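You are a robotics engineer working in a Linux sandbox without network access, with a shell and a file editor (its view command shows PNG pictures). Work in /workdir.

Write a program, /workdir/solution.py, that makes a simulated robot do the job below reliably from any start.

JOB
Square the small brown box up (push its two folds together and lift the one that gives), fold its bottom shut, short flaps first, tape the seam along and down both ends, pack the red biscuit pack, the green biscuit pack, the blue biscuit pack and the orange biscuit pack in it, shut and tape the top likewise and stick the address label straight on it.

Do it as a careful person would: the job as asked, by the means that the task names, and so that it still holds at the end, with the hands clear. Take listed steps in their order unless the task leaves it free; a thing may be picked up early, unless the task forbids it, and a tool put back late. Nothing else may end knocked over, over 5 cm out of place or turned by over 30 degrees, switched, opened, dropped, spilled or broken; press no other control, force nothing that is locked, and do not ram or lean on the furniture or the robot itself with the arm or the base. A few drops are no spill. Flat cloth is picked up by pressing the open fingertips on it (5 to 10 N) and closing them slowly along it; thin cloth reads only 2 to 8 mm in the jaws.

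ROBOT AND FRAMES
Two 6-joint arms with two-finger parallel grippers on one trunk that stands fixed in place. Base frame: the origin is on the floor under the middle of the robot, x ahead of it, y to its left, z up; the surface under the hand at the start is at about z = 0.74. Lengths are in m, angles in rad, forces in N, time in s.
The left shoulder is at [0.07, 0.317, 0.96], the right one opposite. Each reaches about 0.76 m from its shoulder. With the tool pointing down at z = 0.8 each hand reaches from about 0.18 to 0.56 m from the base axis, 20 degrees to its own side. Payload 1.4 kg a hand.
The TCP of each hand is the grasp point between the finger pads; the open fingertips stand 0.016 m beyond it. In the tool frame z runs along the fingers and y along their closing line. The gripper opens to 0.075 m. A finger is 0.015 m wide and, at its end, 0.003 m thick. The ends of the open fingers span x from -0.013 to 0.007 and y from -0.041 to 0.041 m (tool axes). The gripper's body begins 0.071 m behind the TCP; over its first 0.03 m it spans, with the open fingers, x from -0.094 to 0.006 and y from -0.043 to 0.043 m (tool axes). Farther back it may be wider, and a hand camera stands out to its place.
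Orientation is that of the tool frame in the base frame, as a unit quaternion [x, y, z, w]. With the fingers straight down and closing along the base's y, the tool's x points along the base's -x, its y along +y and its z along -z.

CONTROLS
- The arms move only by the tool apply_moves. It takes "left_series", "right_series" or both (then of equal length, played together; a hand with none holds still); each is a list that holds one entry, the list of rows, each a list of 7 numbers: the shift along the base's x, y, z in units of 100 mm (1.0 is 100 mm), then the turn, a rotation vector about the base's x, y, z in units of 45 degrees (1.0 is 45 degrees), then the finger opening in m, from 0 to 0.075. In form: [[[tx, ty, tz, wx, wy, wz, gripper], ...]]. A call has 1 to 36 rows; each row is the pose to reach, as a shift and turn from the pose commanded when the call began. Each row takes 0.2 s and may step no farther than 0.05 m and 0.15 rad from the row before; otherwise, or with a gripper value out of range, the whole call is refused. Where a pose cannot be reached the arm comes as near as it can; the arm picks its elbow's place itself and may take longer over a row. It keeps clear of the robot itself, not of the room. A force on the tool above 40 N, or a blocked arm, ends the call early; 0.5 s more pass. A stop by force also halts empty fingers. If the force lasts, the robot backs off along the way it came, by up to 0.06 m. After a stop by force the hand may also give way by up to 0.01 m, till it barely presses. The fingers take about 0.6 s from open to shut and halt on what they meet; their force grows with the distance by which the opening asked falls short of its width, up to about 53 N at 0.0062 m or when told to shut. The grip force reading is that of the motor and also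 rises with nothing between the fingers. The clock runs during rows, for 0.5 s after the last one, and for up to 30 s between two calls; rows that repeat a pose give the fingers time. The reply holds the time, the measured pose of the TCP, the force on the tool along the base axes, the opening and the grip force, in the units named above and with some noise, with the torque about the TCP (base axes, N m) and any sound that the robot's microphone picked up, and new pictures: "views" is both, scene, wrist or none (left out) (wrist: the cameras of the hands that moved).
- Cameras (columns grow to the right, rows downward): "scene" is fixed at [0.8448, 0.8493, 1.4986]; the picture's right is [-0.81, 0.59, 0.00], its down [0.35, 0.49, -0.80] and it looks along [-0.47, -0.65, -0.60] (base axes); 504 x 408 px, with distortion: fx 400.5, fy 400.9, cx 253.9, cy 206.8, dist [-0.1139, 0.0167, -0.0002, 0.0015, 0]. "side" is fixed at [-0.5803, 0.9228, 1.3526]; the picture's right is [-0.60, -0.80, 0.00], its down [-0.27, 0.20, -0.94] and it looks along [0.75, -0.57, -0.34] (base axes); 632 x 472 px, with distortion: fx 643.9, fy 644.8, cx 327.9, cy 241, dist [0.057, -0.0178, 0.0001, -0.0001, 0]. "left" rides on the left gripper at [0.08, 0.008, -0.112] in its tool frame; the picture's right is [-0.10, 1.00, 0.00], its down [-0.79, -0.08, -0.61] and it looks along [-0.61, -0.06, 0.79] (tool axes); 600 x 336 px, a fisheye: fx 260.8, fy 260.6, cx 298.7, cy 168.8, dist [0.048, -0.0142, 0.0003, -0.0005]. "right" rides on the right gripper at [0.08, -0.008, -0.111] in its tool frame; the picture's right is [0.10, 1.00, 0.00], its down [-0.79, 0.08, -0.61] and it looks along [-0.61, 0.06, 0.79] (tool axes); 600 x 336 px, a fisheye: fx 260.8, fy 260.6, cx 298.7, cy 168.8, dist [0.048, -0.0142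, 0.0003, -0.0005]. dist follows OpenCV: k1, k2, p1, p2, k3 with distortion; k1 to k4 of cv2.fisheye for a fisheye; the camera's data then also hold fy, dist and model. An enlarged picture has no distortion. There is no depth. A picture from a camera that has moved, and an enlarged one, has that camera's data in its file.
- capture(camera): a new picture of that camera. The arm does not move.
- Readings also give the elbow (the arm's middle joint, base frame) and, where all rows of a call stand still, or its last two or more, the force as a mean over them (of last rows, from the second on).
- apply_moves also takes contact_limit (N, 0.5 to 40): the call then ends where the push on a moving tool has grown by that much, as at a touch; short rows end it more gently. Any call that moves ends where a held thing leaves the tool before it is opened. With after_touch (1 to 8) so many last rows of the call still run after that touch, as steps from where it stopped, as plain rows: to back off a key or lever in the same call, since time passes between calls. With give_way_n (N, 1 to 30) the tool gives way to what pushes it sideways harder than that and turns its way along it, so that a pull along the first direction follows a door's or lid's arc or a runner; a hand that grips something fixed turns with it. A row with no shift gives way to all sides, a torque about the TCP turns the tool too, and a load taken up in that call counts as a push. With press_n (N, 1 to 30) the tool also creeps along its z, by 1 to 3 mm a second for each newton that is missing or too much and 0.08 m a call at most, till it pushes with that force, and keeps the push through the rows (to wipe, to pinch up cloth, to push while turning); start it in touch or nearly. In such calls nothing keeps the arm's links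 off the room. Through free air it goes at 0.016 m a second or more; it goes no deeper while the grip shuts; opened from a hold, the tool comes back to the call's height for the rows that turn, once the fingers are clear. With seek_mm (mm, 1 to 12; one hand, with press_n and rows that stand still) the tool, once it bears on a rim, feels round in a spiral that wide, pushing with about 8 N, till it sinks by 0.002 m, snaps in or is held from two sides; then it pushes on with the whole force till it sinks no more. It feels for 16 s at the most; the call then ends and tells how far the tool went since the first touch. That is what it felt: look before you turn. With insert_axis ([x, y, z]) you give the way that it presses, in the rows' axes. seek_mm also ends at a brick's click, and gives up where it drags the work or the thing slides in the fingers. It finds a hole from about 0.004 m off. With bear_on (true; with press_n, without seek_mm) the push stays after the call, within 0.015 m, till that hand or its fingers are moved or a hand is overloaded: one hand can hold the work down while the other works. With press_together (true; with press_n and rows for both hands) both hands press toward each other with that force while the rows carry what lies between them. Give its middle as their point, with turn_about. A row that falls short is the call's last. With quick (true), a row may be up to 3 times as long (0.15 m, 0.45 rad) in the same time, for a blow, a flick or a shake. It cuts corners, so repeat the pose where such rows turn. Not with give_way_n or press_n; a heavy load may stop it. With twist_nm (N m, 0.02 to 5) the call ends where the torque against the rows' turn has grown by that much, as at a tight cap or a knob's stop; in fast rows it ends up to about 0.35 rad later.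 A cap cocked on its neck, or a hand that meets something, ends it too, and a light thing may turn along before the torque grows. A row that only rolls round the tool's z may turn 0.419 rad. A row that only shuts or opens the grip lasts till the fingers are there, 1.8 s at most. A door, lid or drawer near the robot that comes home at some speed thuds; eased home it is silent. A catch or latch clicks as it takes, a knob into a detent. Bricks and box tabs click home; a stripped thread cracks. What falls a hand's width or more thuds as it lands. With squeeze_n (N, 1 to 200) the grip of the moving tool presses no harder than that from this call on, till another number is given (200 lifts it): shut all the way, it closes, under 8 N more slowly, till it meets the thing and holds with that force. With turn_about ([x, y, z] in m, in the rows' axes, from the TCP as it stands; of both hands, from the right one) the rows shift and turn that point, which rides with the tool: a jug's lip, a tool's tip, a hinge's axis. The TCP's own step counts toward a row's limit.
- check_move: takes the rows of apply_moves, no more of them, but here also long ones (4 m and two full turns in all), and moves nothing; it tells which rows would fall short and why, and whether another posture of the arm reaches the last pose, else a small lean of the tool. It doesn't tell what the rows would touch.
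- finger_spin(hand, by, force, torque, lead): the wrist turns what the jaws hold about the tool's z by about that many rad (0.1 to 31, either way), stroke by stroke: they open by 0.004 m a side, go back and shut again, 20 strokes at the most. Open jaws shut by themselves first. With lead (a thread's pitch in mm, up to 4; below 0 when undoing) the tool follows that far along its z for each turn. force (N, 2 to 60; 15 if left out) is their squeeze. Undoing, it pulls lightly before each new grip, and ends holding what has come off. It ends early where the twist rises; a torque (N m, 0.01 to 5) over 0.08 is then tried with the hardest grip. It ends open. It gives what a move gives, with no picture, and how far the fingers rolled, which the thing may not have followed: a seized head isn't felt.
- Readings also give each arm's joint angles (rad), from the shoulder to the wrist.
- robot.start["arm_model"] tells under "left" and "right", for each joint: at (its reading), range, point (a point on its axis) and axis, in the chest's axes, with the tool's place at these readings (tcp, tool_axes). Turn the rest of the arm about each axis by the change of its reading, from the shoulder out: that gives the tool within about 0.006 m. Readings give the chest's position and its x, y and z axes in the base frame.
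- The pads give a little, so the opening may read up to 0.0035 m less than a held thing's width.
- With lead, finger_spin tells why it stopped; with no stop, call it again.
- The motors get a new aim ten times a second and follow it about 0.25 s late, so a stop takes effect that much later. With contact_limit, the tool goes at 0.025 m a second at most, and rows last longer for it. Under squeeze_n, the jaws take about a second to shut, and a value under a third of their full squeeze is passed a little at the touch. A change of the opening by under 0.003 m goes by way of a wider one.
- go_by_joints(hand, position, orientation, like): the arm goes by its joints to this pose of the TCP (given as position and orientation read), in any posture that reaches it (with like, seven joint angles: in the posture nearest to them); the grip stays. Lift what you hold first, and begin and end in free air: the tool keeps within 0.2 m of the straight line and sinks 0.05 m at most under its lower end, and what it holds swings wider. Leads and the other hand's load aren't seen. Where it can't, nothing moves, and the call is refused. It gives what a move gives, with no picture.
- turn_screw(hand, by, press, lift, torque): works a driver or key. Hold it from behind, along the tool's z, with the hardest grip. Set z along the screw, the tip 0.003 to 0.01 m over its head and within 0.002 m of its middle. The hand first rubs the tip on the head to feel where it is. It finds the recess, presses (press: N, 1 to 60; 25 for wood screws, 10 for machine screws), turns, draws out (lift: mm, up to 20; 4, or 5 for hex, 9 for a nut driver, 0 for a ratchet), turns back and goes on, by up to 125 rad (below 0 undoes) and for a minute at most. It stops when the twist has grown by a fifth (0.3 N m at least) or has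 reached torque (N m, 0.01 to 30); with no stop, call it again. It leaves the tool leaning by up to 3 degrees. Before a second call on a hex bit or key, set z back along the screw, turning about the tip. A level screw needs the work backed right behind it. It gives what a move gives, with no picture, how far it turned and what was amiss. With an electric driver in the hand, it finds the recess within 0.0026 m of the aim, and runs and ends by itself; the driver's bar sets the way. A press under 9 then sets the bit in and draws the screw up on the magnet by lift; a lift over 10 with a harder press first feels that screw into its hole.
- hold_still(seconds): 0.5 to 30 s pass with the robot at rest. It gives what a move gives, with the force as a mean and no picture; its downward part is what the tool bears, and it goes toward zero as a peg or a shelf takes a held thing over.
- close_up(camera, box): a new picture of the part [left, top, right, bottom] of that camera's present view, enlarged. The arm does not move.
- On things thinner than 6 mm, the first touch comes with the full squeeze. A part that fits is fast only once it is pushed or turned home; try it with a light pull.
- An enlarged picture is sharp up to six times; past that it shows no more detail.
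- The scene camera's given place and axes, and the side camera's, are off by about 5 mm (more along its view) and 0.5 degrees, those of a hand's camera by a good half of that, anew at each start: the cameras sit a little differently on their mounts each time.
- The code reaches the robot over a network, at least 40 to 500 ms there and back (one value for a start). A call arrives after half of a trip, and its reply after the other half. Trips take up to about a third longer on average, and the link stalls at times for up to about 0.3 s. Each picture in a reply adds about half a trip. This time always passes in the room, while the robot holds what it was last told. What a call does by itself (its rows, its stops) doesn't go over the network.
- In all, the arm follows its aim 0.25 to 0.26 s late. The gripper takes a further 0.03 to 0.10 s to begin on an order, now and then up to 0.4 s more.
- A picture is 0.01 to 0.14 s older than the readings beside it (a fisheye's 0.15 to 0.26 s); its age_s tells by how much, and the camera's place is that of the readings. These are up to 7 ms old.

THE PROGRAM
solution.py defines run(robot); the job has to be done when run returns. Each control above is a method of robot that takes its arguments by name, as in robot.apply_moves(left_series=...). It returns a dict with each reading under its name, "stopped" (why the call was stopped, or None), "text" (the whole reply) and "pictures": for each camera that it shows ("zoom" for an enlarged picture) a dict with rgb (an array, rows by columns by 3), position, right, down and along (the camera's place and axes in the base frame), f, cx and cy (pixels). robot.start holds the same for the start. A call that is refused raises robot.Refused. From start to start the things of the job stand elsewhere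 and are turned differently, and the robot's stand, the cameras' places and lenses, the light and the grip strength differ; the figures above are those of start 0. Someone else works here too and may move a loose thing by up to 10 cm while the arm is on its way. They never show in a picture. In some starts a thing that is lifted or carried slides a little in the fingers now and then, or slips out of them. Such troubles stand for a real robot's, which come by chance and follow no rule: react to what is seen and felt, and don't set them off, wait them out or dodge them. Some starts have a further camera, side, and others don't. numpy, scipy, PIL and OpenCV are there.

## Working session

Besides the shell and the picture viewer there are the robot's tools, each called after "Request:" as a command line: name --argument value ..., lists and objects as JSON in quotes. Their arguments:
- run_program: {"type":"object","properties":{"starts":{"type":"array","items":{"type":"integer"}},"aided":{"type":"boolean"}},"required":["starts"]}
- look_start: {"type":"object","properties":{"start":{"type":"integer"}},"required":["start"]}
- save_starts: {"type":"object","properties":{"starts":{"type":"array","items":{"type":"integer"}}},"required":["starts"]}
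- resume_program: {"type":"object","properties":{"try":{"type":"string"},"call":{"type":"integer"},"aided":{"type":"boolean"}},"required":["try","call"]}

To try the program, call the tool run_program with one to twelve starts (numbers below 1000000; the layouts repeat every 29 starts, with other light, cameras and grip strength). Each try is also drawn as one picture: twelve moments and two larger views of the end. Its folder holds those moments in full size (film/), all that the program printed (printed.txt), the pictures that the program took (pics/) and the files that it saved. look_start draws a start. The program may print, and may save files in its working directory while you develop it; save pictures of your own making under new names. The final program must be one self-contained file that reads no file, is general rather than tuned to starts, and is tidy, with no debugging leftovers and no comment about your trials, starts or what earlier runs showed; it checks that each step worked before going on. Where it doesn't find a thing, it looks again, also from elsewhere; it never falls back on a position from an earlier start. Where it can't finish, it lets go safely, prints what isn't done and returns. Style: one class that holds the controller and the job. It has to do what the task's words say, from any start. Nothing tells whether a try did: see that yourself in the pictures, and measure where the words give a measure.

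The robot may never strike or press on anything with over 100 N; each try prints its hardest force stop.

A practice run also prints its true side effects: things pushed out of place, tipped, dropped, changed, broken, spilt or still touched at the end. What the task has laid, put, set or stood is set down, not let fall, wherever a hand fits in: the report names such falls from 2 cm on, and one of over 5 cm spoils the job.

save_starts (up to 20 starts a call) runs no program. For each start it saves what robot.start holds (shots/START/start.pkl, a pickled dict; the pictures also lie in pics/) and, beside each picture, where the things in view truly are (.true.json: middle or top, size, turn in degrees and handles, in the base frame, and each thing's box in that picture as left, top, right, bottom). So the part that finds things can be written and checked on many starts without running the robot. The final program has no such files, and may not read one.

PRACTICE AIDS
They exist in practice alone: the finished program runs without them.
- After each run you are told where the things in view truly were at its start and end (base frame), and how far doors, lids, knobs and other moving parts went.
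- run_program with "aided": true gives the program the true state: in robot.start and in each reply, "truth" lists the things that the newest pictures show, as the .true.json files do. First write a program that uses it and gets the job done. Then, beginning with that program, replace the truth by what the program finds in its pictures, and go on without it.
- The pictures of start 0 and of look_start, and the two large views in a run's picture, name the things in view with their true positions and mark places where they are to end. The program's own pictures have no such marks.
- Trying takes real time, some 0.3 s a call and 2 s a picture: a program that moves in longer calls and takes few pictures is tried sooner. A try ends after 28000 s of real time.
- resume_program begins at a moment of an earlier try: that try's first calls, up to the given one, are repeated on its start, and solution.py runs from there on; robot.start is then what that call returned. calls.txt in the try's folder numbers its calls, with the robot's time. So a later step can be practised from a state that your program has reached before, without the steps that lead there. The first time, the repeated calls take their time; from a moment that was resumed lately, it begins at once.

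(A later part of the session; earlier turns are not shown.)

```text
truly, at the start (base frame, m): small brown box middle [0.427, 0.123, 0.742], turned -80.0 degrees; red biscuit pack middle [0.376, 0.363, 0.767], turned 69.0 degrees; small brown box inside top [0.385, 0.115, 0.818], turned -80.0 degrees; green biscuit pack middle [0.468, 0.336, 0.767], turned 72.0 degrees; blue biscuit pack middle [0.416, 0.501, 0.767], turned 75.0 degrees; orange biscuit pack middle [0.509, 0.474, 0.767], turned 78.0 degrees; address label middle [0.503, -0.435, 0.823], turned -90.0 degrees; small brown box back bottom flap middle [0.368, -0.04, 0.751], turned to 0.0 degrees (shut 90.0, open 0.0); small brown box front bottom flap middle [0.342, 0.107, 0.742], turned to 0.0 degrees (shut 90.0, open 0.0); small brown box left bottom flap middle [0.339, 0.143, 0.748], turned to 0.0 degrees (shut 90.0, open 0.0); small brown box back wall middle [0.453, -0.025, 0.751], turned to 178.0 degrees (shut 90.0, open 0.0); small brown box left wall middle [0.42, 0.157, 0.748], turned to 2.0 degrees (shut 90.0, open 0.0); small brown box back top flap middle [0.538, -0.009, 0.751], turned to 0.0 degrees (shut 90.0, open 0.0); small brown box front top flap middle [0.512, 0.138, 0.742], turned to 0.0 degrees (shut 90.0, open 0.0); pack board middle [0.442, 0.418, 0.744], turned -16.0 degrees; small brown box left top flap middle [0.501, 0.172, 0.748], turned to 0.0 degrees (shut 90.0, open 0.0)
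truly, at the end (base frame, m): small brown box middle [0.434, 0.11, 0.79], turned -6.0 degrees; red biscuit pack middle [0.375, 0.078, 0.766], turned 180.0 degrees; small brown box inside top [0.426, 0.033, 0.748], turned -6.0 degrees; green biscuit pack middle [0.486, 0.071, 0.766], turned 173.0 degrees; blue biscuit pack middle [0.374, 0.019, 0.766], turned -7.0 degrees; orange biscuit pack middle [0.48, 0.009, 0.766], turned -3.0 degrees; address label middle [0.425, 0.007, 0.84], turned -96.0 degrees; small brown box left top flap middle [0.353, 0.042, 0.834], turned to 89.9 degrees (shut 90.0, open 0.0); small brown box front top flap middle [0.43, 0.072, 0.838], turned to 90.2 degrees (shut 90.0, open 0.0); red tape gun middle [0.453, -0.276, 0.777], turned 5.0 degrees; small brown box left wall middle [0.315, 0.046, 0.79], turned to 89.3 degrees (shut 90.0, open 0.0); small brown box back wall middle [0.419, -0.043, 0.79], turned to 90.7 degrees (shut 90.0, open 0.0); small brown box back top flap middle [0.423, -0.005, 0.838], turned to 89.8 degrees (shut 90.0, open 0.0); tape board middle [0.458, -0.355, 0.744], turned -90.0 degrees; pack board middle [0.442, 0.418, 0.744], turned -16.0 degrees; small brown box left bottom flap middle [0.353, 0.042, 0.745], turned to 89.7 degrees (shut 90.0, open 0.0)
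truly, parts that move: small brown box back bottom flap turns from 90 (shut) to 0 (open) degrees: 0 at the start, -0.7 to 90.3 on the way, 90 at the end; small brown box front bottom flap turns from 90 (shut) to 0 (open) degrees: 0 at the start, -0.3 to 90.3 on the way, 90 at the end; small brown box left bottom flap turns from 90 (shut) to 0 (open) degrees: 0 at the start, 0 to 118 on the way, 89.7 at the end; small brown box back wall turns from 90 (shut) to 0 (open) degrees: 178 at the start, 45 to 178 on the way, 90.7 at the end; small brown box left wall turns from 90 (shut) to 0 (open) degrees: 2 at the start, 2 to 135 on the way, 89.3 at the end; small brown box back top flap turns from 90 (shut) to 0 (open) degrees: 0 at the start, -1.8 to 90.3 on the way, 89.8 at the end; small brown box front top flap turns from 90 (shut) to 0 (open) degrees: 0 at the start, -1.1 to 90.3 on the way, 90.2 at the end; small brown box left top flap turns from 90 (shut) to 0 (open) degrees: 0 at the start, 0 to 114.4 on the way, 89.9 at the end

start 69: the program ran to its end; ended at 859 s after 442 calls; force stops 0; side effects: biscuit pack red on the floor; picture: runs/075_start69/film.png
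truly, at the start (base frame, m): small brown box middle [0.432, 0.034, 0.742], turned -14.0 degrees; red biscuit pack middle [0.504, 0.47, 0.767], turned -106.0 degrees; small brown box inside top [0.422, -0.007, 0.818], turned -14.0 degrees; green biscuit pack middle [0.41, 0.488, 0.767], turned -103.0 degrees; blue biscuit pack middle [0.476, 0.329, 0.767], turned -100.0 degrees; orange biscuit pack middle [0.382, 0.347, 0.767], turned -97.0 degrees; address label middle [0.575, -0.533, 0.823], turned -86.0 degrees; small brown box left top flap middle [0.418, 0.122, 0.748], turned to 0.0 degrees (shut 90.0, open 0.0); small brown box front top flap middle [0.453, 0.117, 0.742], turned to 0.0 degrees (shut 90.0, open 0.0); pack board middle [0.443, 0.408, 0.744], turned 169.0 degrees; red tape gun middle [0.517, -0.375, 0.777], turned 9.0 degrees; small brown box left wall middle [0.398, 0.042, 0.748], turned to 2.0 degrees (shut 90.0, open 0.0); tape board middle [0.524, -0.457, 0.744], turned -86.0 degrees; small brown box left bottom flap middle [0.378, -0.038, 0.748], turned to 0.0 degrees (shut 90.0, open 0.0); label feeder middle [0.601, -0.531, 0.785], turned -86.0 degrees; small brown box front bottom flap middle [0.411, -0.05, 0.742], turned to 0.0 degrees (shut 90.0, open 0.0)
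truly, at the end (base frame, m): small brown box middle [0.48, 0.033, 0.79], turned -91.0 degrees; red biscuit pack middle [0.466, 0.491, 0.019], turned 97.0 degrees; small brown box inside top [0.404, 0.035, 0.748], turned -91.0 degrees; green biscuit pack middle [0.41, 0.488, 0.767], turned -103.0 degrees; blue biscuit pack middle [0.476, 0.329, 0.767], turned -100.0 degrees; orange biscuit pack middle [0.382, 0.347, 0.767], turned -97.0 degrees; address label middle [0.575, -0.533, 0.823], turned -86.0 degrees; small brown box left top flap middle [0.406, 0.145, 0.872], turned to 1.5 degrees (shut 90.0, open 0.0); small brown box right top flap middle [0.401, -0.077, 0.872], turned to 1.2 degrees (shut 90.0, open 0.0); small brown box back top flap middle [0.327, 0.034, 0.876], turned to 1.1 degrees (shut 90.0, open 0.0); small brown box left wall middle [0.406, 0.146, 0.79], turned to 88.9 degrees (shut 90.0, open 0.0); small brown box right wall middle [0.401, -0.078, 0.79], turned to 88.9 degrees (shut 90.0, open 0.0); small brown box back wall middle [0.327, 0.034, 0.79], turned to 91.1 degrees (shut 90.0, open 0.0); small brown box left bottom flap middle [0.406, 0.107, 0.745], turned to 89.8 degrees (shut 90.0, open 0.0); small brown box front top flap middle [0.48, 0.033, 0.876], turned to 0.4 degrees (shut 90.0, open 0.0); red tape gun middle [0.454, -0.446, 0.777], turned 62.0 degrees
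truly, parts that move: small brown box left top flap turns from 90 (shut) to 0 (open) degrees: 0 at the start, 0 to 3.6 on the way, 1.5 at the end; small brown box front top flap turns from 90 (shut) to 0 (open) degrees: 0 at the start, 0 to 3.8 on the way, 0.4 at the end; small brown box left wall turns from 90 (shut) to 0 (open) degrees: 2 at the start, 2 to 135 on the way, 88.9 at the end; small brown box left bottom flap turns from 90 (shut) to 0 (open) degrees: 0 at the start, 0 to 118.8 on the way, 89.8 at the end; small brown box front bottom flap turns from 90 (shut) to 0 (open) degrees: 0 at the start, -0.3 to 90.3 on the way, 90.1 at the end; small brown box back top flap turns from 90 (shut) to 0 (open) degrees: 0 at the start, -1.5 to 1.4 on the way, 1.1 at the end; small brown box right top flap turns from 90 (shut) to 0 (open) degrees: -0 at the start, -0 to 1.2 on the way, 1.2 at the end; small brown box back wall turns from 90 (shut) to 0 (open) degrees: 178 at the start, 45 to 178 on the way, 91.1 at the end
FAILED RuntimeError('giving up after four tries')

start 70: the program ran to its end; ended at 1144 s after 665 calls; force stops 0; side effects: none; picture: runs/075_start70/film.png
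truly, at the start (base frame, m): small brown box middle [0.467, 0.11, 0.742], turned -88.0 degrees; red biscuit pack middle [0.584, 0.385, 0.767], turned 158.0 degrees; small brown box inside top [0.425, 0.109, 0.818], turned -88.0 degrees; green biscuit pack middle [0.613, 0.477, 0.767], turned 161.0 degrees; blue biscuit pack middle [0.447, 0.428, 0.767], turned 164.0 degrees; orange biscuit pack middle [0.475, 0.519, 0.767], turned 167.0 degrees; address label middle [0.569, -0.487, 0.823], turned -91.0 degrees; small brown box back bottom flap middle [0.386, -0.043, 0.751], turned to 0.0 degrees (shut 90.0, open 0.0); small brown box front bottom flap middle [0.381, 0.107, 0.742], turned to 0.0 degrees (shut 90.0, open 0.0); small brown box back wall middle [0.472, -0.04, 0.751], turned to 178.0 degrees (shut 90.0, open 0.0); small brown box left bottom flap middle [0.383, 0.142, 0.748], turned to 0.0 degrees (shut 90.0, open 0.0); small brown box left wall middle [0.466, 0.145, 0.748], turned to 2.0 degrees (shut 90.0, open 0.0); small brown box back top flap middle [0.559, -0.036, 0.751], turned to 0.0 degrees (shut 90.0, open 0.0); small brown box front top flap middle [0.553, 0.113, 0.742], turned to 0.0 degrees (shut 90.0, open 0.0); small brown box left top flap middle [0.548, 0.148, 0.748], turned to 0.0 degrees (shut 90.0, open 0.0); pack board middle [0.53, 0.452, 0.744], turned 73.0 degrees
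truly, at the end (base frame, m): small brown box middle [0.43, 0.102, 0.79], turned -5.0 degrees; red biscuit pack middle [0.369, 0.071, 0.766], turned 178.0 degrees; small brown box inside top [0.423, 0.026, 0.748], turned -5.0 degrees; green biscuit pack middle [0.48, 0.064, 0.766], turned 169.0 degrees; blue biscuit pack middle [0.369, 0.008, 0.766], turned 174.0 degrees; orange biscuit pack middle [0.475, -0.003, 0.766], turned 176.0 degrees; address label middle [0.424, 0.0, 0.84], turned -96.0 degrees; small brown box left top flap middle [0.351, 0.033, 0.834], turned to 89.9 degrees (shut 90.0, open 0.0); small brown box front top flap middle [0.426, 0.064, 0.838], turned to 90.2 degrees (shut 90.0, open 0.0); small brown box left wall middle [0.312, 0.036, 0.79], turned to 88.9 degrees (shut 90.0, open 0.0); small brown box back wall middle [0.418, -0.051, 0.79], turned to 91.1 degrees (shut 90.0, open 0.0); small brown box back top flap middle [0.421, -0.013, 0.838], turned to 89.9 degrees (shut 90.0, open 0.0); small brown box left bottom flap middle [0.351, 0.033, 0.745], turned to 89.7 degrees (shut 90.0, open 0.0); small brown box front bottom flap middle [0.426, 0.064, 0.742], turned to 90.0 degrees (shut 90.0, open 0.0); red tape gun middle [0.525, -0.324, 0.777], turned 4.0 degrees; small brown box right top flap middle [0.497, 0.018, 0.834], turned to 89.9 degrees (shut 90.0, open 0.0)
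truly, parts that move: small brown box back bottom flap turns from 90 (shut) to 0 (open) degrees: 0 at the start, -3.1 to 90.3 on the way, 90 at the end; small brown box front bottom flap turns from 90 (shut) to 0 (open) degrees: 0 at the start, -1.5 to 90.3 on the way, 90 at the end; small brown box back wall turns from 90 (shut) to 0 (open) degrees: 178 at the start, 45 to 178 on the way, 91.1 at the end; small brown box left bottom flap turns from 90 (shut) to 0 (open) degrees: 0 at the start, 0 to 118.2 on the way, 89.7 at the end; small brown box left wall turns from 90 (shut) to 0 (open) degrees: 2 at the start, 2 to 135 on the way, 88.9 at the end; small brown box back top flap turns from 90 (shut) to 0 (open) degrees: 0 at the start, -1.6 to 90.3 on the way, 89.9 at the end; small brown box front top flap turns from 90 (shut) to 0 (open) degrees: 0 at the start, -3 to 90.3 on the way, 90.2 at the end; small brown box left top flap turns from 90 (shut) to 0 (open) degrees: 0 at the start, 0 to 116.9 on the way, 89.9 at the end

start 71: the program ran to its end; ended at 1224 s after 666 calls; force stops 0; side effects: none; picture: runs/075_start71/film.png
truly, at the start (base frame, m): small brown box middle [0.474, 0.022, 0.742], turned -159.0 degrees; red biscuit pack middle [0.37, 0.426, 0.767], turned -93.0 degrees; small brown box inside top [0.459, 0.061, 0.818], turned -159.0 degrees; green biscuit pack middle [0.274, 0.423, 0.767], turned -90.0 degrees; blue biscuit pack middle [0.374, 0.282, 0.767], turned -87.0 degrees; orange biscuit pack middle [0.278, 0.279, 0.767], turned -84.0 degrees; address label middle [0.469, -0.481, 0.823], turned -88.0 degrees; red tape gun middle [0.415, -0.321, 0.777], turned 7.0 degrees; pack board middle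 [0.324, 0.353, 0.744], turned -178.0 degrees; tape board middle [0.42, -0.403, 0.744], turned -88.0 degrees; label feeder middle [0.495, -0.48, 0.785], turned -88.0 degrees; small brown box back bottom flap middle [0.303, 0.049, 0.751], turned to 0.0 degrees (shut 90.0, open 0.0); small brown box front bottom flap middle [0.443, 0.102, 0.742], turned to 0.0 degrees (shut 90.0, open 0.0); small brown box left bottom flap middle [0.477, 0.111, 0.748], turned to 0.0 degrees (shut 90.0, open 0.0); small brown box right bottom flap middle [0.272, 0.032, 0.744], turned to -0.0 degrees (shut 90.0, open 0.0); small brown box right top flap middle [0.331, -0.121, 0.744], turned to -0.0 degrees (shut 90.0, open 0.0)
truly, at the end (base frame, m): small brown box middle [0.442, 0.086, 0.79], turned -6.0 degrees; red biscuit pack middle [0.381, 0.056, 0.766], turned -1.0 degrees; small brown box inside top [0.434, 0.009, 0.748], turned -6.0 degrees; green biscuit pack middle [0.491, 0.046, 0.766], turned 172.0 degrees; blue biscuit pack middle [0.38, -0.006, 0.766], turned -7.0 degrees; orange biscuit pack middle [0.483, -0.018, 0.766], turned -4.0 degrees; address label middle [0.436, -0.018, 0.84], turned -96.0 degrees; pack board middle [0.324, 0.353, 0.744], turned -178.0 degrees; red tape gun middle [0.413, -0.32, 0.777], turned 7.0 degrees; small brown box left top flap middle [0.362, 0.017, 0.834], turned to 89.9 degrees (shut 90.0, open 0.0); small brown box front top flap middle [0.438, 0.048, 0.838], turned to 90.2 degrees (shut 90.0, open 0.0); small brown box left wall middle [0.324, 0.021, 0.79], turned to 88.9 degrees (shut 90.0, open 0.0); small brown box back top flap middle [0.433, -0.029, 0.838], turned to 89.9 degrees (shut 90.0, open 0.0); small brown box back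 wall middle [0.429, -0.067, 0.79], turned to 91.1 degrees (shut 90.0, open 0.0); tape board middle [0.42, -0.403, 0.744], turned -88.0 degrees; small brown box left bottom flap middle [0.362, 0.017, 0.745], turned to 89.7 degrees (shut 90.0, open 0.0)
truly, parts that move: small brown box back bottom flap turns from 90 (shut) to 0 (open) degrees: 0 at the start, -1.3 to 90.3 on the way, 90 at the end; small brown box front bottom flap turns from 90 (shut) to 0 (open) degrees: 0 at the start, -0.3 to 90.3 on the way, 90 at the end; small brown box left bottom flap turns from 90 (shut) to 0 (open) degrees: 0 at the start, 0 to 118.4 on the way, 89.7 at the end; small brown box right bottom flap turns from 90 (shut) to 0 (open) degrees: -0 at the start, -0 to 118.9 on the way, 89.7 at the end; small brown box right top flap turns from 90 (shut) to 0 (open) degrees: -0 at the start, -1.3 to 116.6 on the way, 89.9 at the end; small brown box back top flap turns from 90 (shut) to 0 (open) degrees: 0 at the start, -2.8 to 90.3 on the way, 89.9 at the end; small brown box right wall turns from 90 (shut) to 0 (open) degrees: 2 at the start, 2 to 135 on the way, 88.9 at the end; small brown box back wall turns from 90 (shut) to 0 (open) degrees: 178 at the start, 45 to 178 on the way, 91.1 at the end

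start 72: the program ran to its end; ended at 1187 s after 642 calls; force stops 0; side effects: none; picture: runs/075_start72/film.png
truly, at the start (base frame, m): small brown box middle [0.489, 0.088, 0.742], turned -118.0 degrees; red biscuit pack middle [0.47, 0.387, 0.767], turned 41.0 degrees; small brown box inside top [0.452, 0.108, 0.818], turned -118.0 degrees; green biscuit pack middle [0.538, 0.319, 0.767], turned 44.0 degrees; blue biscuit pack middle [0.572, 0.489, 0.767], turned 47.0 degrees; orange biscuit pack middle [0.64, 0.421, 0.767], turned 50.0 degrees; address label middle [0.553, -0.488, 0.823], turned -97.0 degrees; small brown box right bottom flap middle [0.329, -0.036, 0.744], turned to -0.0 degrees (shut 90.0, open 0.0); small brown box back bottom flap middle [0.342, -0.003, 0.751], turned to 0.0 degrees (shut 90.0, open 0.0); small brown box back wall middle [0.418, -0.044, 0.751], turned to 178.0 degrees (shut 90.0, open 0.0); small brown box front bottom flap middle [0.413, 0.129, 0.742], turned to 0.0 degrees (shut 90.0, open 0.0); small brown box back top flap middle [0.494, -0.085, 0.751], turned to 0.0 degrees (shut 90.0, open 0.0); small brown box left bottom flap middle [0.433, 0.158, 0.748], turned to 0.0 degrees (shut 90.0, open 0.0); small brown box left wall middle [0.506, 0.119, 0.748], turned to 2.0 degrees (shut 90.0, open 0.0); small brown box front top flap middle [0.565, 0.047, 0.742], turned to 0.0 degrees (shut 90.0, open 0.0); small brown box left top flap middle [0.579, 0.08, 0.748], turned to 0.0 degrees (shut 90.0, open 0.0)
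truly, at the end (base frame, m): small brown box middle [0.442, 0.109, 0.79], turned -5.0 degrees; red biscuit pack middle [0.381, 0.077, 0.766], turned -2.0 degrees; small brown box inside top [0.435, 0.032, 0.748], turned -5.0 degrees; green biscuit pack middle [0.489, 0.07, 0.766], turned -9.0 degrees; blue biscuit pack middle [0.378, 0.016, 0.766], turned 173.0 degrees; orange biscuit pack middle [0.482, 0.007, 0.766], turned -4.0 degrees; address label middle [0.44, 0.005, 0.84], turned -95.0 degrees; small brown box left top flap middle [0.362, 0.039, 0.834], turned to 89.9 degrees (shut 90.0, open 0.0); small brown box front top flap middle [0.439, 0.071, 0.838], turned to 90.2 degrees (shut 90.0, open 0.0); small brown box left wall middle [0.324, 0.042, 0.79], turned to 89.8 degrees (shut 90.0, open 0.0); small brown box back wall middle [0.428, -0.044, 0.79], turned to 90.2 degrees (shut 90.0, open 0.0); small brown box back top flap middle [0.432, -0.006, 0.838], turned to 89.8 degrees (shut 90.0, open 0.0); small brown box left bottom flap middle [0.362, 0.039, 0.745], turned to 89.7 degrees (shut 90.0, open 0.0); red tape gun middle [0.523, -0.321, 0.777], turned -2.0 degrees; small brown box front bottom flap middle [0.439, 0.071, 0.742], turned to 90.0 degrees (shut 90.0, open 0.0); small brown box right top flap middle [0.509, 0.025, 0.834], turned to 89.9 degrees (shut 90.0, open 0.0)
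truly, parts that move: small brown box right bottom flap turns from 90 (shut) to 0 (open) degrees: -0 at the start, -0 to 115.1 on the way, 89.7 at the end; small brown box back bottom flap turns from 90 (shut) to 0 (open) degrees: 0 at the start, -1.1 to 90.3 on the way, 90 at the end; small brown box back wall turns from 90 (shut) to 0 (open) degrees: 178 at the start, 45 to 178 on the way, 90.2 at the end; small brown box front bottom flap turns from 90 (shut) to 0 (open) degrees: 0 at the start, -0.3 to 90.3 on the way, 90 at the end; small brown box back top flap turns from 90 (shut) to 0 (open) degrees: 0 at the start, -1.3 to 90.3 on the way, 89.8 at the end; small brown box left bottom flap turns from 90 (shut) to 0 (open) degrees: 0 at the start, 0 to 118.3 on the way, 89.7 at the end; small brown box left wall turns from 90 (shut) to 0 (open) degrees: 2 at the start, 2 to 135 on the way, 89.8 at the end; small brown box front top flap turns from 90 (shut) to 0 (open) degrees: 0 at the start, -1.9 to 90.3 on the way, 90.2 at the end

start 74: the program ran to its end; ended at 508 s after 194 calls; force stops 0; side effects: none; picture: runs/075_start74/film.png
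truly, at the start (base frame, m): small brown box middle [0.413, 0.043, 0.742], turned -5.0 degrees; red biscuit pack middle [0.511, 0.414, 0.767], turned -76.0 degrees; small brown box inside top [0.409, 0.001, 0.818], turned -5.0 degrees; green biscuit pack middle [0.42, 0.383, 0.767], turned -73.0 degrees; blue biscuit pack middle [0.557, 0.277, 0.767], turned -70.0 degrees; orange biscuit pack middle [0.466, 0.247, 0.767], turned -67.0 degrees; address label middle [0.495, -0.486, 0.823], turned -88.0 degrees; tape board middle [0.448, -0.407, 0.744], turned -88.0 degrees; red tape gun middle [0.444, -0.325, 0.777], turned 7.0 degrees; label feeder middle [0.521, -0.485, 0.785], turned -88.0 degrees; pack board middle [0.489, 0.33, 0.744], turned -161.0 degrees; small brown box left bottom flap middle [0.371, -0.036, 0.748], turned to 0.0 degrees (shut 90.0, open 0.0); small brown box front bottom flap middle [0.405, -0.043, 0.742], turned to 0.0 degrees (shut 90.0, open 0.0)
truly, at the end (base frame, m): small brown box middle [0.369, 0.119, 0.768], turned -92.0 degrees; red biscuit pack middle [0.511, 0.414, 0.767], turned -76.0 degrees; small brown box inside top [0.326, 0.101, 0.843], turned -92.0 degrees; green biscuit pack middle [0.42, 0.383, 0.767], turned -73.0 degrees; blue biscuit pack middle [0.557, 0.277, 0.767], turned -70.0 degrees; orange biscuit pack middle [0.466, 0.247, 0.767], turned -67.0 degrees; address label middle [0.495, -0.486, 0.823], turned -88.0 degrees; small brown box left bottom flap middle [0.287, 0.153, 0.81], turned to 0.0 degrees (shut 90.0, open 0.0); small brown box left wall middle [0.37, 0.151, 0.81], turned to 22.5 degrees (shut 90.0, open 0.0); small brown box front bottom flap middle [0.283, 0.121, 0.769], turned to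 0.3 degrees (shut 90.0, open 0.0); small brown box left top flap middle [0.452, 0.149, 0.809], turned to 0.8 degrees (shut 90.0, open 0.0); red tape gun middle [0.444, -0.324, 0.777], turned 6.0 degrees; small brown box back bottom flap middle [0.278, -0.028, 0.794], turned to 0.4 degrees (shut 90.0, open 0.0); small brown box back wall middle [0.364, -0.03, 0.794], turned to 157.5 degrees (shut 90.0, open 0.0); small brown box right bottom flap middle [0.281, -0.06, 0.753], turned to -0.0 degrees (shut 90.0, open 0.0); small brown box front top flap middle [0.455, 0.116, 0.769], turned to 0.5 degrees (shut 90.0, open 0.0)
truly, parts that move: small brown box left bottom flap turns from 90 (shut) to 0 (open) degrees: 0 at the start, 0 to 0 on the way, 0 at the end; small brown box front bottom flap turns from 90 (shut) to 0 (open) degrees: 0 at the start, 0 to 0.3 on the way, 0.3 at the end; small brown box left top flap turns from 90 (shut) to 0 (open) degrees: 0 at the start, 0 to 4.3 on the way, 0.8 at the end; small brown box front top flap turns from 90 (shut) to 0 (open) degrees: 0 at the start, 0 to 0.5 on the way, 0.5 at the end; small brown box left wall turns from 90 (shut) to 0 (open) degrees: 2 at the start, 2 to 94.8 on the way, 22.5 at the end; small brown box back top flap turns from 90 (shut) to 0 (open) degrees: 0 at the start, 0 to 0 on the way, 0 at the end; small brown box back bottom flap turns from 90 (shut) to 0 (open) degrees: 0 at the start, 0 to 0.5 on the way, 0.4 at the end; small brown box right top flap turns from 90 (shut) to 0 (open) degrees: -0 at the start, -0 to -0 on the way, -0 at the end
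FAILED RuntimeError('giving up after four tries')

start 75: the program ran to its end; ended at 1170 s after 654 calls; force stops 0; side effects: none; picture: runs/075_start75/film.png
truly, at the start (base frame, m): red biscuit pack middle [0.591, 0.454, 0.767], turned -68.0 degrees; small brown box inside top [0.486, 0.063, 0.818], turned -97.0 degrees; green biscuit pack middle [0.505, 0.412, 0.767], turned -65.0 degrees; blue biscuit pack middle [0.654, 0.325, 0.767], turned -62.0 degrees; orange biscuit pack middle [0.568, 0.283, 0.767], turned -59.0 degrees; address label middle [0.592, -0.49, 0.823], turned -95.0 degrees; small brown box back bottom flap middle [0.423, -0.08, 0.751], turned to 0.0 degrees (shut 90.0, open 0.0); small brown box right bottom flap middle [0.422, -0.115, 0.744], turned to -0.0 degrees (shut 90.0, open 0.0); small brown box front bottom flap middle [0.442, 0.069, 0.742], turned to 0.0 degrees (shut 90.0, open 0.0); small brown box left bottom flap middle [0.45, 0.103, 0.748], turned to 0.0 degrees (shut 90.0, open 0.0); small brown box back wall middle [0.509, -0.091, 0.751], turned to 178.0 degrees (shut 90.0, open 0.0); small brown box left wall middle [0.532, 0.093, 0.748], turned to 2.0 degrees (shut 90.0, open 0.0); small brown box back top flap middle [0.594, -0.102, 0.751], turned to 0.0 degrees (shut 90.0, open 0.0); small brown box front top flap middle [0.613, 0.047, 0.742], turned to 0.0 degrees (shut 90.0, open 0.0); small brown box left top flap middle [0.614, 0.082, 0.748], turned to 0.0 degrees (shut 90.0, open 0.0)
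truly, at the end (base frame, m): small brown box middle [0.444, 0.07, 0.79], turned -5.0 degrees; red biscuit pack middle [0.387, 0.041, 0.766], turned 178.0 degrees; small brown box inside top [0.437, -0.007, 0.748], turned -5.0 degrees; green biscuit pack middle [0.495, 0.029, 0.766], turned -13.0 degrees; blue biscuit pack middle [0.384, -0.021, 0.766], turned 173.0 degrees; orange biscuit pack middle [0.486, -0.033, 0.766], turned -6.0 degrees; address label middle [0.443, -0.036, 0.84], turned -95.0 degrees; small brown box back top flap middle [0.438, -0.046, 0.838], turned to 89.8 degrees (shut 90.0, open 0.0); small brown box back wall middle [0.434, -0.084, 0.79], turned to 91.7 degrees (shut 90.0, open 0.0); small brown box left top flap middle [0.366, 0.001, 0.834], turned to 89.9 degrees (shut 90.0, open 0.0); small brown box front top flap middle [0.441, 0.032, 0.838], turned to 90.2 degrees (shut 90.0, open 0.0); small brown box left wall middle [0.328, 0.003, 0.79], turned to 88.3 degrees (shut 90.0, open 0.0); small brown box back bottom flap middle [0.438, -0.046, 0.742], turned to 90.0 degrees (shut 90.0, open 0.0); small brown box right top flap middle [0.512, -0.015, 0.834], turned to 89.9 degrees (shut 90.0, open 0.0); small brown box left bottom flap middle [0.366, 0.001, 0.745], turned to 89.7 degrees (shut 90.0, open 0.0); red tape gun middle [0.56, -0.329, 0.777], turned 0.0 degrees
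truly, parts that move: small brown box back bottom flap turns from 90 (shut) to 0 (open) degrees: 0 at the start, -0.9 to 90.3 on the way, 90 at the end; small brown box right bottom flap turns from 90 (shut) to 0 (open) degrees: -0 at the start, -0 to 116.4 on the way, 89.7 at the end; small brown box front bottom flap turns from 90 (shut) to 0 (open) degrees: 0 at the start, -1.5 to 90.3 on the way, 90 at the end; small brown box left bottom flap turns from 90 (shut) to 0 (open) degrees: 0 at the start, 0 to 117.6 on the way, 89.7 at the end; small brown box back wall turns from 90 (shut) to 0 (open) degrees: 178 at the start, 45 to 178 on the way, 91.7 at the end; small brown box left wall turns from 90 (shut) to 0 (open) degrees: 2 at the start, 2 to 135 on the way, 88.3 at the end; small brown box back top flap turns from 90 (shut) to 0 (open) degrees: 0 at the start, -1 to 90.3 on the way, 89.8 at the end; small brown box front top flap turns from 90 (shut) to 0 (open) degrees: 0 at the start, -2.4 to 90.3 on the way, 90.2 at the end

start 76: the program ran to its end; ended at 635 s after 265 calls; force stops 0; side effects: order carton left top is still touched; order carton back bottom is still touched; order carton left bottom is still touched; picture: runs/075_start76/film.png
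truly, at the start (base frame, m): small brown box middle [0.445, 0.205, 0.742], turned -90.0 degrees; red biscuit pack middle [0.47, 0.515, 0.767], turned 104.0 degrees; small brown box inside top [0.402, 0.205, 0.818], turned -90.0 degrees; green biscuit pack middle [0.561, 0.545, 0.767], turned 107.0 degrees; blue biscuit pack middle [0.425, 0.651, 0.767], turned 110.0 degrees; orange biscuit pack middle [0.516, 0.681, 0.767], turned 113.0 degrees; address label middle [0.5, -0.335, 0.823], turned -90.0 degrees; small brown box back bottom flap middle [0.358, 0.055, 0.751], turned to 0.0 degrees (shut 90.0, open 0.0); small brown box back wall middle [0.445, 0.055, 0.751], turned to 178.0 degrees (shut 90.0, open 0.0); small brown box front bottom flap middle [0.358, 0.205, 0.742], turned to 0.0 degrees (shut 90.0, open 0.0); small brown box left bottom flap middle [0.362, 0.24, 0.748], turned to 0.0 degrees (shut 90.0, open 0.0); red tape gun middle [0.454, -0.173, 0.777], turned 5.0 degrees; small brown box back top flap middle [0.531, 0.055, 0.751], turned to 0.0 degrees (shut 90.0, open 0.0); small brown box left wall middle [0.445, 0.24, 0.748], turned to 2.0 degrees (shut 90.0, open 0.0); pack board middle [0.493, 0.598, 0.744], turned 18.0 degrees; small brown box front top flap middle [0.531, 0.205, 0.742], turned to 0.0 degrees (shut 90.0, open 0.0)
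truly, at the end (base frame, m): small brown box middle [0.257, 0.107, 0.905], turned -25.0 degrees; red biscuit pack middle [0.47, 0.515, 0.767], turned 104.0 degrees; small brown box inside top [0.289, 0.163, 0.964], turned -25.0 degrees; green biscuit pack middle [0.561, 0.545, 0.767], turned 107.0 degrees; blue biscuit pack middle [0.425, 0.651, 0.767], turned 110.0 degrees; orange biscuit pack middle [0.516, 0.681, 0.767], turned 113.0 degrees; address label middle [0.5, -0.335, 0.823], turned -90.0 degrees; small brown box back bottom flap middle [0.355, 0.204, 1.022], turned to -9.4 degrees (shut 90.0, open 0.0); small brown box back wall middle [0.355, 0.22, 0.937], turned to 104.6 degrees (shut 90.0, open 0.0); small brown box left bottom flap middle [0.218, 0.181, 1.002], turned to 30.6 degrees (shut 90.0, open 0.0); small brown box left wall middle [0.206, 0.212, 0.93], turned to 75.4 degrees (shut 90.0, open 0.0); small brown box back top flap middle [0.358, 0.242, 0.854], turned to -0.8 degrees (shut 90.0, open 0.0); small brown box left top flap middle [0.209, 0.232, 0.85], turned to 0.6 degrees (shut 90.0, open 0.0); small brown box front bottom flap middle [0.252, 0.082, 0.987], turned to -6.1 degrees (shut 90.0, open 0.0); small brown box right bottom flap middle [0.396, 0.102, 0.992], turned to 16.3 degrees (shut 90.0, open 0.0); small brown box right wall middle [0.407, 0.115, 0.912], turned to 75.4 degrees (shut 90.0, open 0.0)
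truly, parts that move: small brown box back bottom flap turns from 90 (shut) to 0 (open) degrees: 0 at the start, -11.4 to 0.3 on the way, -9.4 at the end; small brown box back wall turns from 90 (shut) to 0 (open) degrees: 178 at the start, 45 to 178 on the way, 104.6 at the end; small brown box front bottom flap turns from 90 (shut) to 0 (open) degrees: 0 at the start, -18.1 to 0.1 on the way, -6.1 at the end; small brown box left bottom flap turns from 90 (shut) to 0 (open) degrees: 0 at the start, 0 to 57.9 on the way, 30.6 at the end; small brown box back top flap turns from 90 (shut) to 0 (open) degrees: 0 at the start, -2.3 to 1.3 on the way, -0.8 at the end; small brown box left wall turns from 90 (shut) to 0 (open) degrees: 2 at the start, 2 to 135 on the way, 75.4 at the end; small brown box front top flap turns from 90 (shut) to 0 (open) degrees: 0 at the start, 0 to 16.7 on the way, 3.8 at the end; small brown box left top flap turns from 90 (shut) to 0 (open) degrees: 0 at the start, -3.4 to 4.5 on the way, 0.6 at the end
FAILED RuntimeError('giving up after four tries')

start 91: the program ran to its end; ended at 1044 s after 622 calls; force stops 0; side effects: none; picture: runs/075_start91/film.png
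truly, at the start (base frame, m): small brown box middle [0.465, 0.202, 0.742], turned -98.0 degrees; red biscuit pack middle [0.399, 0.496, 0.767], turned -3.0 degrees; small brown box inside top [0.424, 0.208, 0.818], turned -98.0 degrees; green biscuit pack middle [0.401, 0.4, 0.767], turned 0.0 degrees; blue biscuit pack middle [0.543, 0.499, 0.767], turned 3.0 degrees; orange biscuit pack middle [0.545, 0.403, 0.767], turned 6.0 degrees; address label middle [0.534, -0.34, 0.823], turned -91.0 degrees; small brown box back bottom flap middle [0.358, 0.066, 0.751], turned to 0.0 degrees (shut 90.0, open 0.0); small brown box left bottom flap middle [0.389, 0.248, 0.748], turned to 0.0 degrees (shut 90.0, open 0.0); small brown box back wall middle [0.444, 0.054, 0.751], turned to 178.0 degrees (shut 90.0, open 0.0); small brown box front bottom flap middle [0.38, 0.214, 0.742], turned to 0.0 degrees (shut 90.0, open 0.0); pack board middle [0.472, 0.449, 0.744], turned -89.0 degrees; small brown box left wall middle [0.47, 0.237, 0.748], turned to 2.0 degrees (shut 90.0, open 0.0); small brown box back top flap middle [0.529, 0.041, 0.751], turned to 0.0 degrees (shut 90.0, open 0.0); small brown box left top flap middle [0.552, 0.225, 0.748], turned to 0.0 degrees (shut 90.0, open 0.0); small brown box front top flap middle [0.551, 0.19, 0.742], turned to 0.0 degrees (shut 90.0, open 0.0)
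truly, at the end (base frame, m): small brown box middle [0.444, 0.127, 0.79], turned -5.0 degrees; red biscuit pack middle [0.383, 0.096, 0.766], turned -2.0 degrees; small brown box inside top [0.436, 0.051, 0.748], turned -5.0 degrees; green biscuit pack middle [0.494, 0.089, 0.766], turned -7.0 degrees; blue biscuit pack middle [0.38, 0.036, 0.766], turned -6.0 degrees; orange biscuit pack middle [0.488, 0.025, 0.766], turned -5.0 degrees; address label middle [0.434, 0.019, 0.84], turned -97.0 degrees; small brown box left top flap middle [0.363, 0.058, 0.834], turned to 89.9 degrees (shut 90.0, open 0.0); small brown box front top flap middle [0.44, 0.089, 0.838], turned to 90.2 degrees (shut 90.0, open 0.0); small brown box left wall middle [0.325, 0.061, 0.79], turned to 89.7 degrees (shut 90.0, open 0.0); tape board middle [0.491, -0.259, 0.744], turned -91.0 degrees; red tape gun middle [0.491, -0.177, 0.777], turned 4.0 degrees; small brown box back wall middle [0.43, -0.026, 0.79], turned to 90.3 degrees (shut 90.0, open 0.0); small brown box back top flap middle [0.433, 0.012, 0.838], turned to 89.9 degrees (shut 90.0, open 0.0); small brown box left bottom flap middle [0.363, 0.058, 0.745], turned to 89.7 degrees (shut 90.0, open 0.0); small brown box front bottom flap middle [0.44, 0.089, 0.742], turned to 90.0 degrees (shut 90.0, open 0.0)
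truly, parts that move: small brown box back bottom flap turns from 90 (shut) to 0 (open) degrees: 0 at the start, -2 to 90.3 on the way, 90 at the end; small brown box left bottom flap turns from 90 (shut) to 0 (open) degrees: 0 at the start, 0 to 118.7 on the way, 89.7 at the end; small brown box back wall turns from 90 (shut) to 0 (open) degrees: 178 at the start, 45 to 178 on the way, 90.3 at the end; small brown box front bottom flap turns from 90 (shut) to 0 (open) degrees: 0 at the start, -0.2 to 90.3 on the way, 90 at the end; small brown box left wall turns from 90 (shut) to 0 (open) degrees: 2 at the start, 2 to 135 on the way, 89.7 at the end; small brown box back top flap turns from 90 (shut) to 0 (open) degrees: 0 at the start, -1.7 to 90.3 on the way, 89.9 at the end; small brown box left top flap turns from 90 (shut) to 0 (open) degrees: 0 at the start, 0 to 116.7 on the way, 89.9 at the end; small brown box front top flap turns from 90 (shut) to 0 (open) degrees: 0 at the start, -1.8 to 90.3 on the way, 90.2 at the end
```

```bash
cd /workdir && for s in 58 59 66 68 69 70 71 72 74 75 76 91; do echo "== $s"; grep -E "RETRY|FAILED|injected|towed|shove" runs/075_start$s/log.txt | cut -c1-220; done
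```

```text
== 58
== 59
  injected shove 0.08 0
  shove failed missed the far flap
== 66
RETRY [365] a pose is out of reach pack:1590 let_go:758 go:310 move:1826
RETRY [383] the blue pack is out of reach pack:1573 grab_pack:1494 come_to:1849 come_to:701
RETRY [422] cannot find the blue pack:1573 grab_pack:1494 come_to:1849 come_to:703
RETRY [454] missed the blue pack:1573 grab_pack:1496 close_on:753
FAILED RuntimeError('giving up after four tries') ['attempt:1934', 'attempt:1704']
== 68
RETRY [236] stopped in row 7 (right hand): the force on the tool passed its limit  seal:1439 stow_gun:1403 put_gun:1268 go:310
== 69
RETRY [350] cannot find the red pack:1575 grab_pack:1494 come_to:1849 come_to:703
RETRY [380] cannot find the red pack stays_packed:1538 seek_pack:1558
RETRY [410] cannot find the red pack stays_packed:1538 seek_pack:1558
RETRY [440] cannot find the red pack stays_packed:1538 seek_pack:1558
FAILED RuntimeError('giving up after four tries') ['attempt:1934', 'attempt:1704']
== 70
  injected shove 0.08 0
  shove failed missed the far flap
== 71
RETRY [194] stopped in row 12 (right hand): the held thing left the tool; the comm fetch_gun:1873 fetch_gun:1315 swing:323 go:310
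== 72
== 74
RETRY [141] cannot find the box square:956 see:694
RETRY [158] cannot find the box has_become:810 review:807
RETRY [175] cannot find the box has_become:810 review:807
RETRY [192] cannot find the box has_become:810 review:807
FAILED RuntimeError('giving up after four tries') ['attempt:1934', 'attempt:1704']
== 75
RETRY [111] stopped in row 11 (right hand): the held thing left the tool; the comm turn_gun:1299 shift_gun:1289 swing:323 go:310
== 76
RETRY [152] missed the far flap fold_shorts:1891 fold_shorts:1096 tow_back:1940 tow_back:1135
RETRY [212] the long flaps are not flat seal:1432 fold_longs:1217
RETRY [229] cannot find the box is_sealed:1427 review_flaps:1145 review:807
RETRY [246] cannot find the box is_sealed:1427 review_flaps:1145 review:807
RETRY [263] cannot find the box is_sealed:1427 review_flaps:1145 review:807
FAILED RuntimeError('giving up after four tries') ['attempt:1934', 'attempt:1704']
== 91
```

```bash
cd /workdir && sed -n '/== 1 /,$p' runs/075_start76/log.txt | cut -c1-230 | head -n 60
```

```text
== 1 square the box up call 58 t=109
  [63] find box slr 0.89 1s at [445 132 746] ypr [-0 0 -0] rack -88 up [-0 -0 -0 -0] | err [1 2 0] yaw -0.0 th 2 Bb=0 Bt=0 Fb=0 Ft=0 Lb=0 Lt=0 Rb=-0 Rt=-0
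  [72] find box slr 0.89 1s at [362 134 746] ypr [-2 -0 0] rack -88 up [0 -0 0 0] | err [1 2 -0] yaw 0.1 th 2 Bb=0 Bt=0 Fb=0 Ft=0 Lb=0 Lt=0 Rt=-0
  [82] find box slr 0.81 1s at [363 149 761] ypr [-1 -0 -1] rack -88 up [0 0 -0 0] | err [4 2 3] yaw -0.1 th 2 Bb=0 Bt=0 Fb=0 Ft=0 Lb=0 Lt=0 Rb=0 Rt=0
  [87] find box slr 0.81 1s at [363 150 762] ypr [-1 -0 2] rack -80 up [-0 0 -0 -0] | err [4 2 3] yaw 0.2 th 10 Bb=0 Bt=0 Lb=0 Lt=0 Rb=0 Rt=0
  [98] find box slr 0.83 1s at [364 168 818] ypr [-1 -0 -0] rack -6 up [-1 0 0 0] | err [1 2 -0] yaw 0.1 th 84 Bb=0 Bt=0 Lb=0 Lt=1 Rb=0 Rt=0
== 2 stand it on end call 98 t=175
  [106] find box slr 0.85 1s at [365 150 817] ypr [-1 0 0] rack -18 up [1 0 0 0] | err [2 0 2] yaw -0.2 th 71 Bb=0 Bt=0 Lb=0 Lt=1 Rb=0 Rt=0
  [111] find box slr 0.89 1s at [365 151 816] ypr [-1 0 0] rack -19 up [0 1 0 0] | err [1 1 2] yaw -0.0 th 71 Bb=0 Bt=0 Lb=0 Lt=1 Rb=0 Rt=0
  [120] find box slr 0.77 4s at [457 46 864] ypr [14 -0 0] rack -24 up [1 -1 -1 2] | err [1 -2 0] yaw -1.4 th 65 Fb=0 Lb=0 Lt=1 Rb=0 Rt=0
== 3 lay the tape gun ready call 120 t=209
  [124] find gun sr 0.77 2s at [360 -196 778] ypr [4 -0 -0] | err [-1.6 1.5 0.6] c [95.1 16.7 -0.6]
  [131] find gun rs 0.66 0s at [353 -340 805] ypr [3 1 -1] | err [-2.2 -1.3 -3.0] c [95.7 12.6 4.4]
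  [138] find gun sr 0.73 2s at [359 -341 777] ypr [83 -0 0] | err [1.3 -1.5 0.0] c [95.0 18.7 -0.1]
== 4 fold the short bottom flaps call 138 t=239
  [143] find box slr 0.85 1s at [458 47 865] ypr [15 -0 0] rack -24 up [1 -1 -0 1] | err [2 -1 1] yaw -0.2 th 65 Bb=0 Fb=0 Lb=0 Lt=1 Rb=0 Rt=0
RETRY [152] missed the far flap fold_shorts:1891 fold_shorts:1096 tow_back:1940 tow_back:1135
  [164] find box sslr 0.73 6s at [463 34 864] ypr [13 0 -0] rack -21 up [6 -0 -2 0] | err [6 0 0] yaw -1.1 th 65 Fb=0 Ft=0 Lb=1 Lt=1 Rb=0
  [164] find box sslr 0.70 5s at [463 35 864] ypr [13 0 -0] rack -22 up [7 24 -4 17] | err [6 1 0] yaw -1.0 th 65 Fb=0 Ft=0 Lb=1 Lt=1 Rb=0
  [164] find box sslr 0.67 5s at [463 35 864] ypr [13 0 -0] rack -22 up [7 55 -3 50] | err [6 1 0] yaw -1.1 th 65 Fb=0 Ft=0 Lb=1 Lt=1 Rb=0
  [164] find box sslr 0.66 5s at [464 35 864] ypr [13 0 -0] rack -22 up [9 79 -4 82] | err [7 1 0] yaw -1.0 th 65 Fb=0 Ft=0 Lb=1 Lt=1 Rb=0
  [164] find box sslr 0.58 5s at [465 35 863] ypr [13 0 -0] rack -21 up [10 84 48 90] | err [7 1 -1] yaw -1.1 th 65 Fb=0 Ft=0 Lb=1 Lt=1 Rb=0
  [164] find box sslr 0.00 (best 0.56) 6s at [458 47 863] ypr [15 0 0] rack 0 up [50 88 50 88] | err [1 13 -1] yaw 1.5 th 65 Fb=0 Ft=0 Lb=1 Lt=1 Rb=0
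  [164] find box sslr 0.00 (best 0.49) 5s at [458 47 863] ypr [15 0 0] rack 0 up [89 89 89 89] | err [1 13 -1] yaw 1.5 th 65 Fb=0 Ft=0 Lb=1 Lt=1 Rb=0
  [169] find box slr 0.79 1s at [460 35 864] ypr [13 0 -0] rack -22 up [5 0 -1 0] | err [3 1 0] yaw -0.4 th 65 Bb=0 Fb=0 Lb=1 Lt=1 Rb=0 Rt=0
  [177] find box slr 0.78 3s at [457 44 865] ypr [13 -0 -0] rack -5 up [-1 51 -6 59] | err [1 0 1] yaw -0.2 th 85 Bb=-2 Fb=-6 Lb=33 Lt=1 Rb=22 Rt=0
== 5 shut and tape the bottom call 177 t=332
  [185] find box slr 0.72 1s at [410 47 865] ypr [28 -0 -0] rack -6 up [-0 77 -4 67] | err [-1 0 1] yaw -0.1 th 84 Bb=0 Bt=1 Fb=-6 Lb=33 Lt=1 Rb=22
  [195] find box slr 0.00 (best 0.37) 1s at [440 44 863] ypr [62 0 0] rack -3 up [55 87 0 87] | err [6 24 -11] yaw -4.7 th 72 Bb=-2 Bt=1 Fb=-10 Lb=34 Lt=-1 Rb=14
  [204] find box slr 0.00 (best 0.27) 1s at [440 44 863] ypr [62 0 0] rack -2 up [32 90 88 90] | err [40 -9 -33] yaw -15.4 th 78 Bb=-11 Fb=-5 Ft=2 Lb=25 Rb=16 Rt=0
  [212] find box slr 0.00 (best 0.37) 1s at [440 44 863] ypr [62 0 0] rack -1 up [88 88 88 88] | err [21 72 -1] yaw -15.2 th 62 Bb=-5 Bt=-1 Fb=-15 Lb=33 Lt=-2 Rb=16
RETRY [212] the long flaps are not flat seal:1432 fold_longs:1217
  [224] find box sslr 0.00 (best 0.32) 6s at [440 44 863] ypr [62 0 0] rack 0 up [0 0 0 0] | err [136 -116 -69] yaw -2.1 th 74 Bb=-9 Bt=-1 Fb=-7 Lb=29 Lt=-0 Rb=16
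  [224] find box sslr 0.00 (best 0.29) 5s at [440 44 863] ypr [62 0 0] rack 0 up [0 30 0 30] | err [136 -116 -69] yaw -2.1 th 74 Bb=-9 Bt=-1 Fb=-7 Lb=29 Lt=-0 Rb=16
  [224] find box sslr 0.00 (best 0.31) 5s at [440 44 863] ypr [62 0 0] rack 0 up [0 62 0 62] | err [136 -116 -69] yaw -2.1 th 74 Bb=-9 Bt=-1 Fb=-7 Lb=29 Lt=-0 Rb=16
  [224] find box sslr 0.00 (best 0.31) 5s at [440 44 863] ypr [62 0 0] rack 0 up [30 80 0 80] | err [136 -116 -69] yaw -2.1 th 74 Bb=-9 Bt=-1 Fb=-7 Lb=29 Lt=-0 Rb=16
  [224] find box sslr 0.00 (best 0.29) 5s at [440 44 863] ypr [62 0 0] rack 0 up [30 86 50 86] | err [136 -116 -69] yaw -2.1 th 74 Bb=-9 Bt=-1 Fb=-7 Lb=29 Lt=-0 Rb=16
  [224] find box sslr 0.00 (best 0.31) 5s at [440 44 863] ypr [62 0 0] rack 0 up [50 88 50 88] | err [136 -116 -69] yaw -2.1 th 74 Bb=-9 Bt=-1 Fb=-7 Lb=29 Lt=-0 Rb=16
  [224] find box sslr 0.00 (best 0.28) 5s at [440 44 863] ypr [62 0 0] rack 0 up [89 89 89 89] | err [136 -116 -69] yaw -2.1 th 74 Bb=-9 Bt=-1 Fb=-7 Lb=29 Lt=-0 Rb=16
  [229] find box sslr 0.00 (best 0.34) 24s at [440 44 863] ypr [62 0 0] rack 0 up [0 0 0 0] | err [135 -117 -67] yaw -3.1 th 74 Bb=-9 Bt=-1 Fb=-7 Lb=29 Lt=-0 Rb=16
  [229] find box sslr 0.00 (best 0.33) 21s at [440 44 863] ypr [62 0 0] rack 0 up [0 30 0 30] | err [135 -117 -67] yaw -3.1 th 74 Bb=-9 Bt=-1 Fb=-7 Lb=29 Lt=-0 Rb=16
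  [229] find box sslr 0.00 (best 0.34) 21s at [440 44 863] ypr [62 0 0] rack 0 up [0 62 0 62] | err [135 -117 -67] yaw -3.1 th 74 Bb=-9 Bt=-1 Fb=-7 Lb=29 Lt=-0 Rb=16
  [229] find box sslr 0.00 (best 0.34) 20s at [440 44 863] ypr [62 0 0] rack 0 up [30 80 0 80] | err [135 -117 -67] yaw -3.1 th 74 Bb=-9 Bt=-1 Fb=-7 Lb=29 Lt=-0 Rb=16
  [229] find box sslr 0.00 (best 0.35) 21s at [440 44 863] ypr [62 0 0] rack 0 up [30 86 50 86] | err [135 -117 -67] yaw -3.1 th 74 Bb=-9 Bt=-1 Fb=-7 Lb=29 Lt=-0 Rb=16
  [229] find box sslr 0.00 (best 0.37) 23s at [440 44 863] ypr [62 0 0] rack 0 up [50 88 50 88] | err [135 -117 -67] yaw -3.1 th 74 Bb=-9 Bt=-1 Fb=-7 Lb=29 Lt=-0 Rb=16
  [229] find box sslr 0.00 (best 0.28) 23s at [440 44 863] ypr [62 0 0] rack 0 up [89 89 89 89] | err [135 -117 -67] yaw -3.1 th 74 Bb=-9 Bt=-1 Fb=-7 Lb=29 Lt=-0 Rb=16
RETRY [229] cannot find the box is_sealed:1427 review_flaps:1145 review:807
  [241] find box sslr 0.00 (best 0.36) 7s at [440 44 863] ypr [62 0 0] rack 0 up [0 0 0 0] | err [134 -120 -58] yaw -2.6 th 74 Bb=-10 Bt=-1 Fb=-6 Lb=30 Lt=1 Rb=16
  [241] find box sslr 0.00 (best 0.29) 5s at [440 44 863] ypr [62 0 0] rack 0 up [0 30 0 30] | err [134 -120 -58] yaw -2.6 th 74 Bb=-10 Bt=-1 Fb=-6 Lb=30 Lt=1 Rb=16
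  [241] find box sslr 0.00 (best 0.31) 4s at [440 44 863] ypr [62 0 0] rack 0 up [0 62 0 62] | err [134 -120 -58] yaw -2.6 th 74 Bb=-10 Bt=-1 Fb=-6 Lb=30 Lt=1 Rb=16
  [241] find box sslr 0.00 (best 0.29) 5s at [440 44 863] ypr [62 0 0] rack 0 up [30 80 0 80] | err [134 -120 -58] yaw -2.6 th 74 Bb=-10 Bt=-1 Fb=-6 Lb=30 Lt=1 Rb=16
  [241] find box sslr 0.00 (best 0.31) 4s at [440 44 863] ypr [62 0 0] rack 0 up [30 86 50 86] | err [134 -120 -58] yaw -2.6 th 74 Bb=-10 Bt=-1 Fb=-6 Lb=30 Lt=1 Rb=16
  [241] find box sslr 0.00 (best 0.33) 5s at [440 44 863] ypr [62 0 0] rack 0 up [50 88 50 88] | err [134 -120 -58] yaw -2.6 th 74 Bb=-10 Bt=-1 Fb=-6 Lb=30 Lt=1 Rb=16
  [241] find box sslr 0.00 (best 0.32) 5s at [440 44 863] ypr [62 0 0] rack 0 up [89 89 89 89] | err [134 -120 -58] yaw -2.6 th 74 Bb=-10 Bt=-1 Fb=-6 Lb=30 Lt=1 Rb=16
  [246] find box sslr 0.00 (best 0.35) 25s at [440 44 863] ypr [62 0 0] rack 0 up [0 0 0 0] | err [134 -120 -59] yaw -2.6 th 75 Bb=-10 Bt=-1 Fb=-6 Lb=30 Lt=1 Rb=16
  [246] find box sslr 0.00 (best 0.35) 23s at [440 44 863] ypr [62 0 0] rack 0 up [0 30 0 30] | err [134 -120 -59] yaw -2.6 th 75 Bb=-10 Bt=-1 Fb=-6 Lb=30 Lt=1 Rb=16
  [246] find box sslr 0.00 (best 0.32) 24s at [440 44 863] ypr [62 0 0] rack 0 up [0 62 0 62] | err [134 -120 -59] yaw -2.6 th 75 Bb=-10 Bt=-1 Fb=-6 Lb=30 Lt=1 Rb=16
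  [246] find box sslr 0.00 (best 0.32) 25s at [440 44 863] ypr [62 0 0] rack 0 up [30 80 0 80] | err [134 -120 -59] yaw -2.6 th 75 Bb=-10 Bt=-1 Fb=-6 Lb=30 Lt=1 Rb=16
  [246] find box sslr 0.00 (best 0.31) 23s at [440 44 863] ypr [62 0 0] rack 0 up [30 86 50 86] | err [134 -120 -59] yaw -2.6 th 75 Bb=-10 Bt=-1 Fb=-6 Lb=30 Lt=1 Rb=16
  [246] find box sslr 0.00 (best 0.38) 24s at [440 44 863] ypr [62 0 0] rack 0 up [50 88 50 88] | err [134 -120 -59] yaw -2.6 th 75 Bb=-10 Bt=-1 Fb=-6 Lb=30 Lt=1 Rb=16
```

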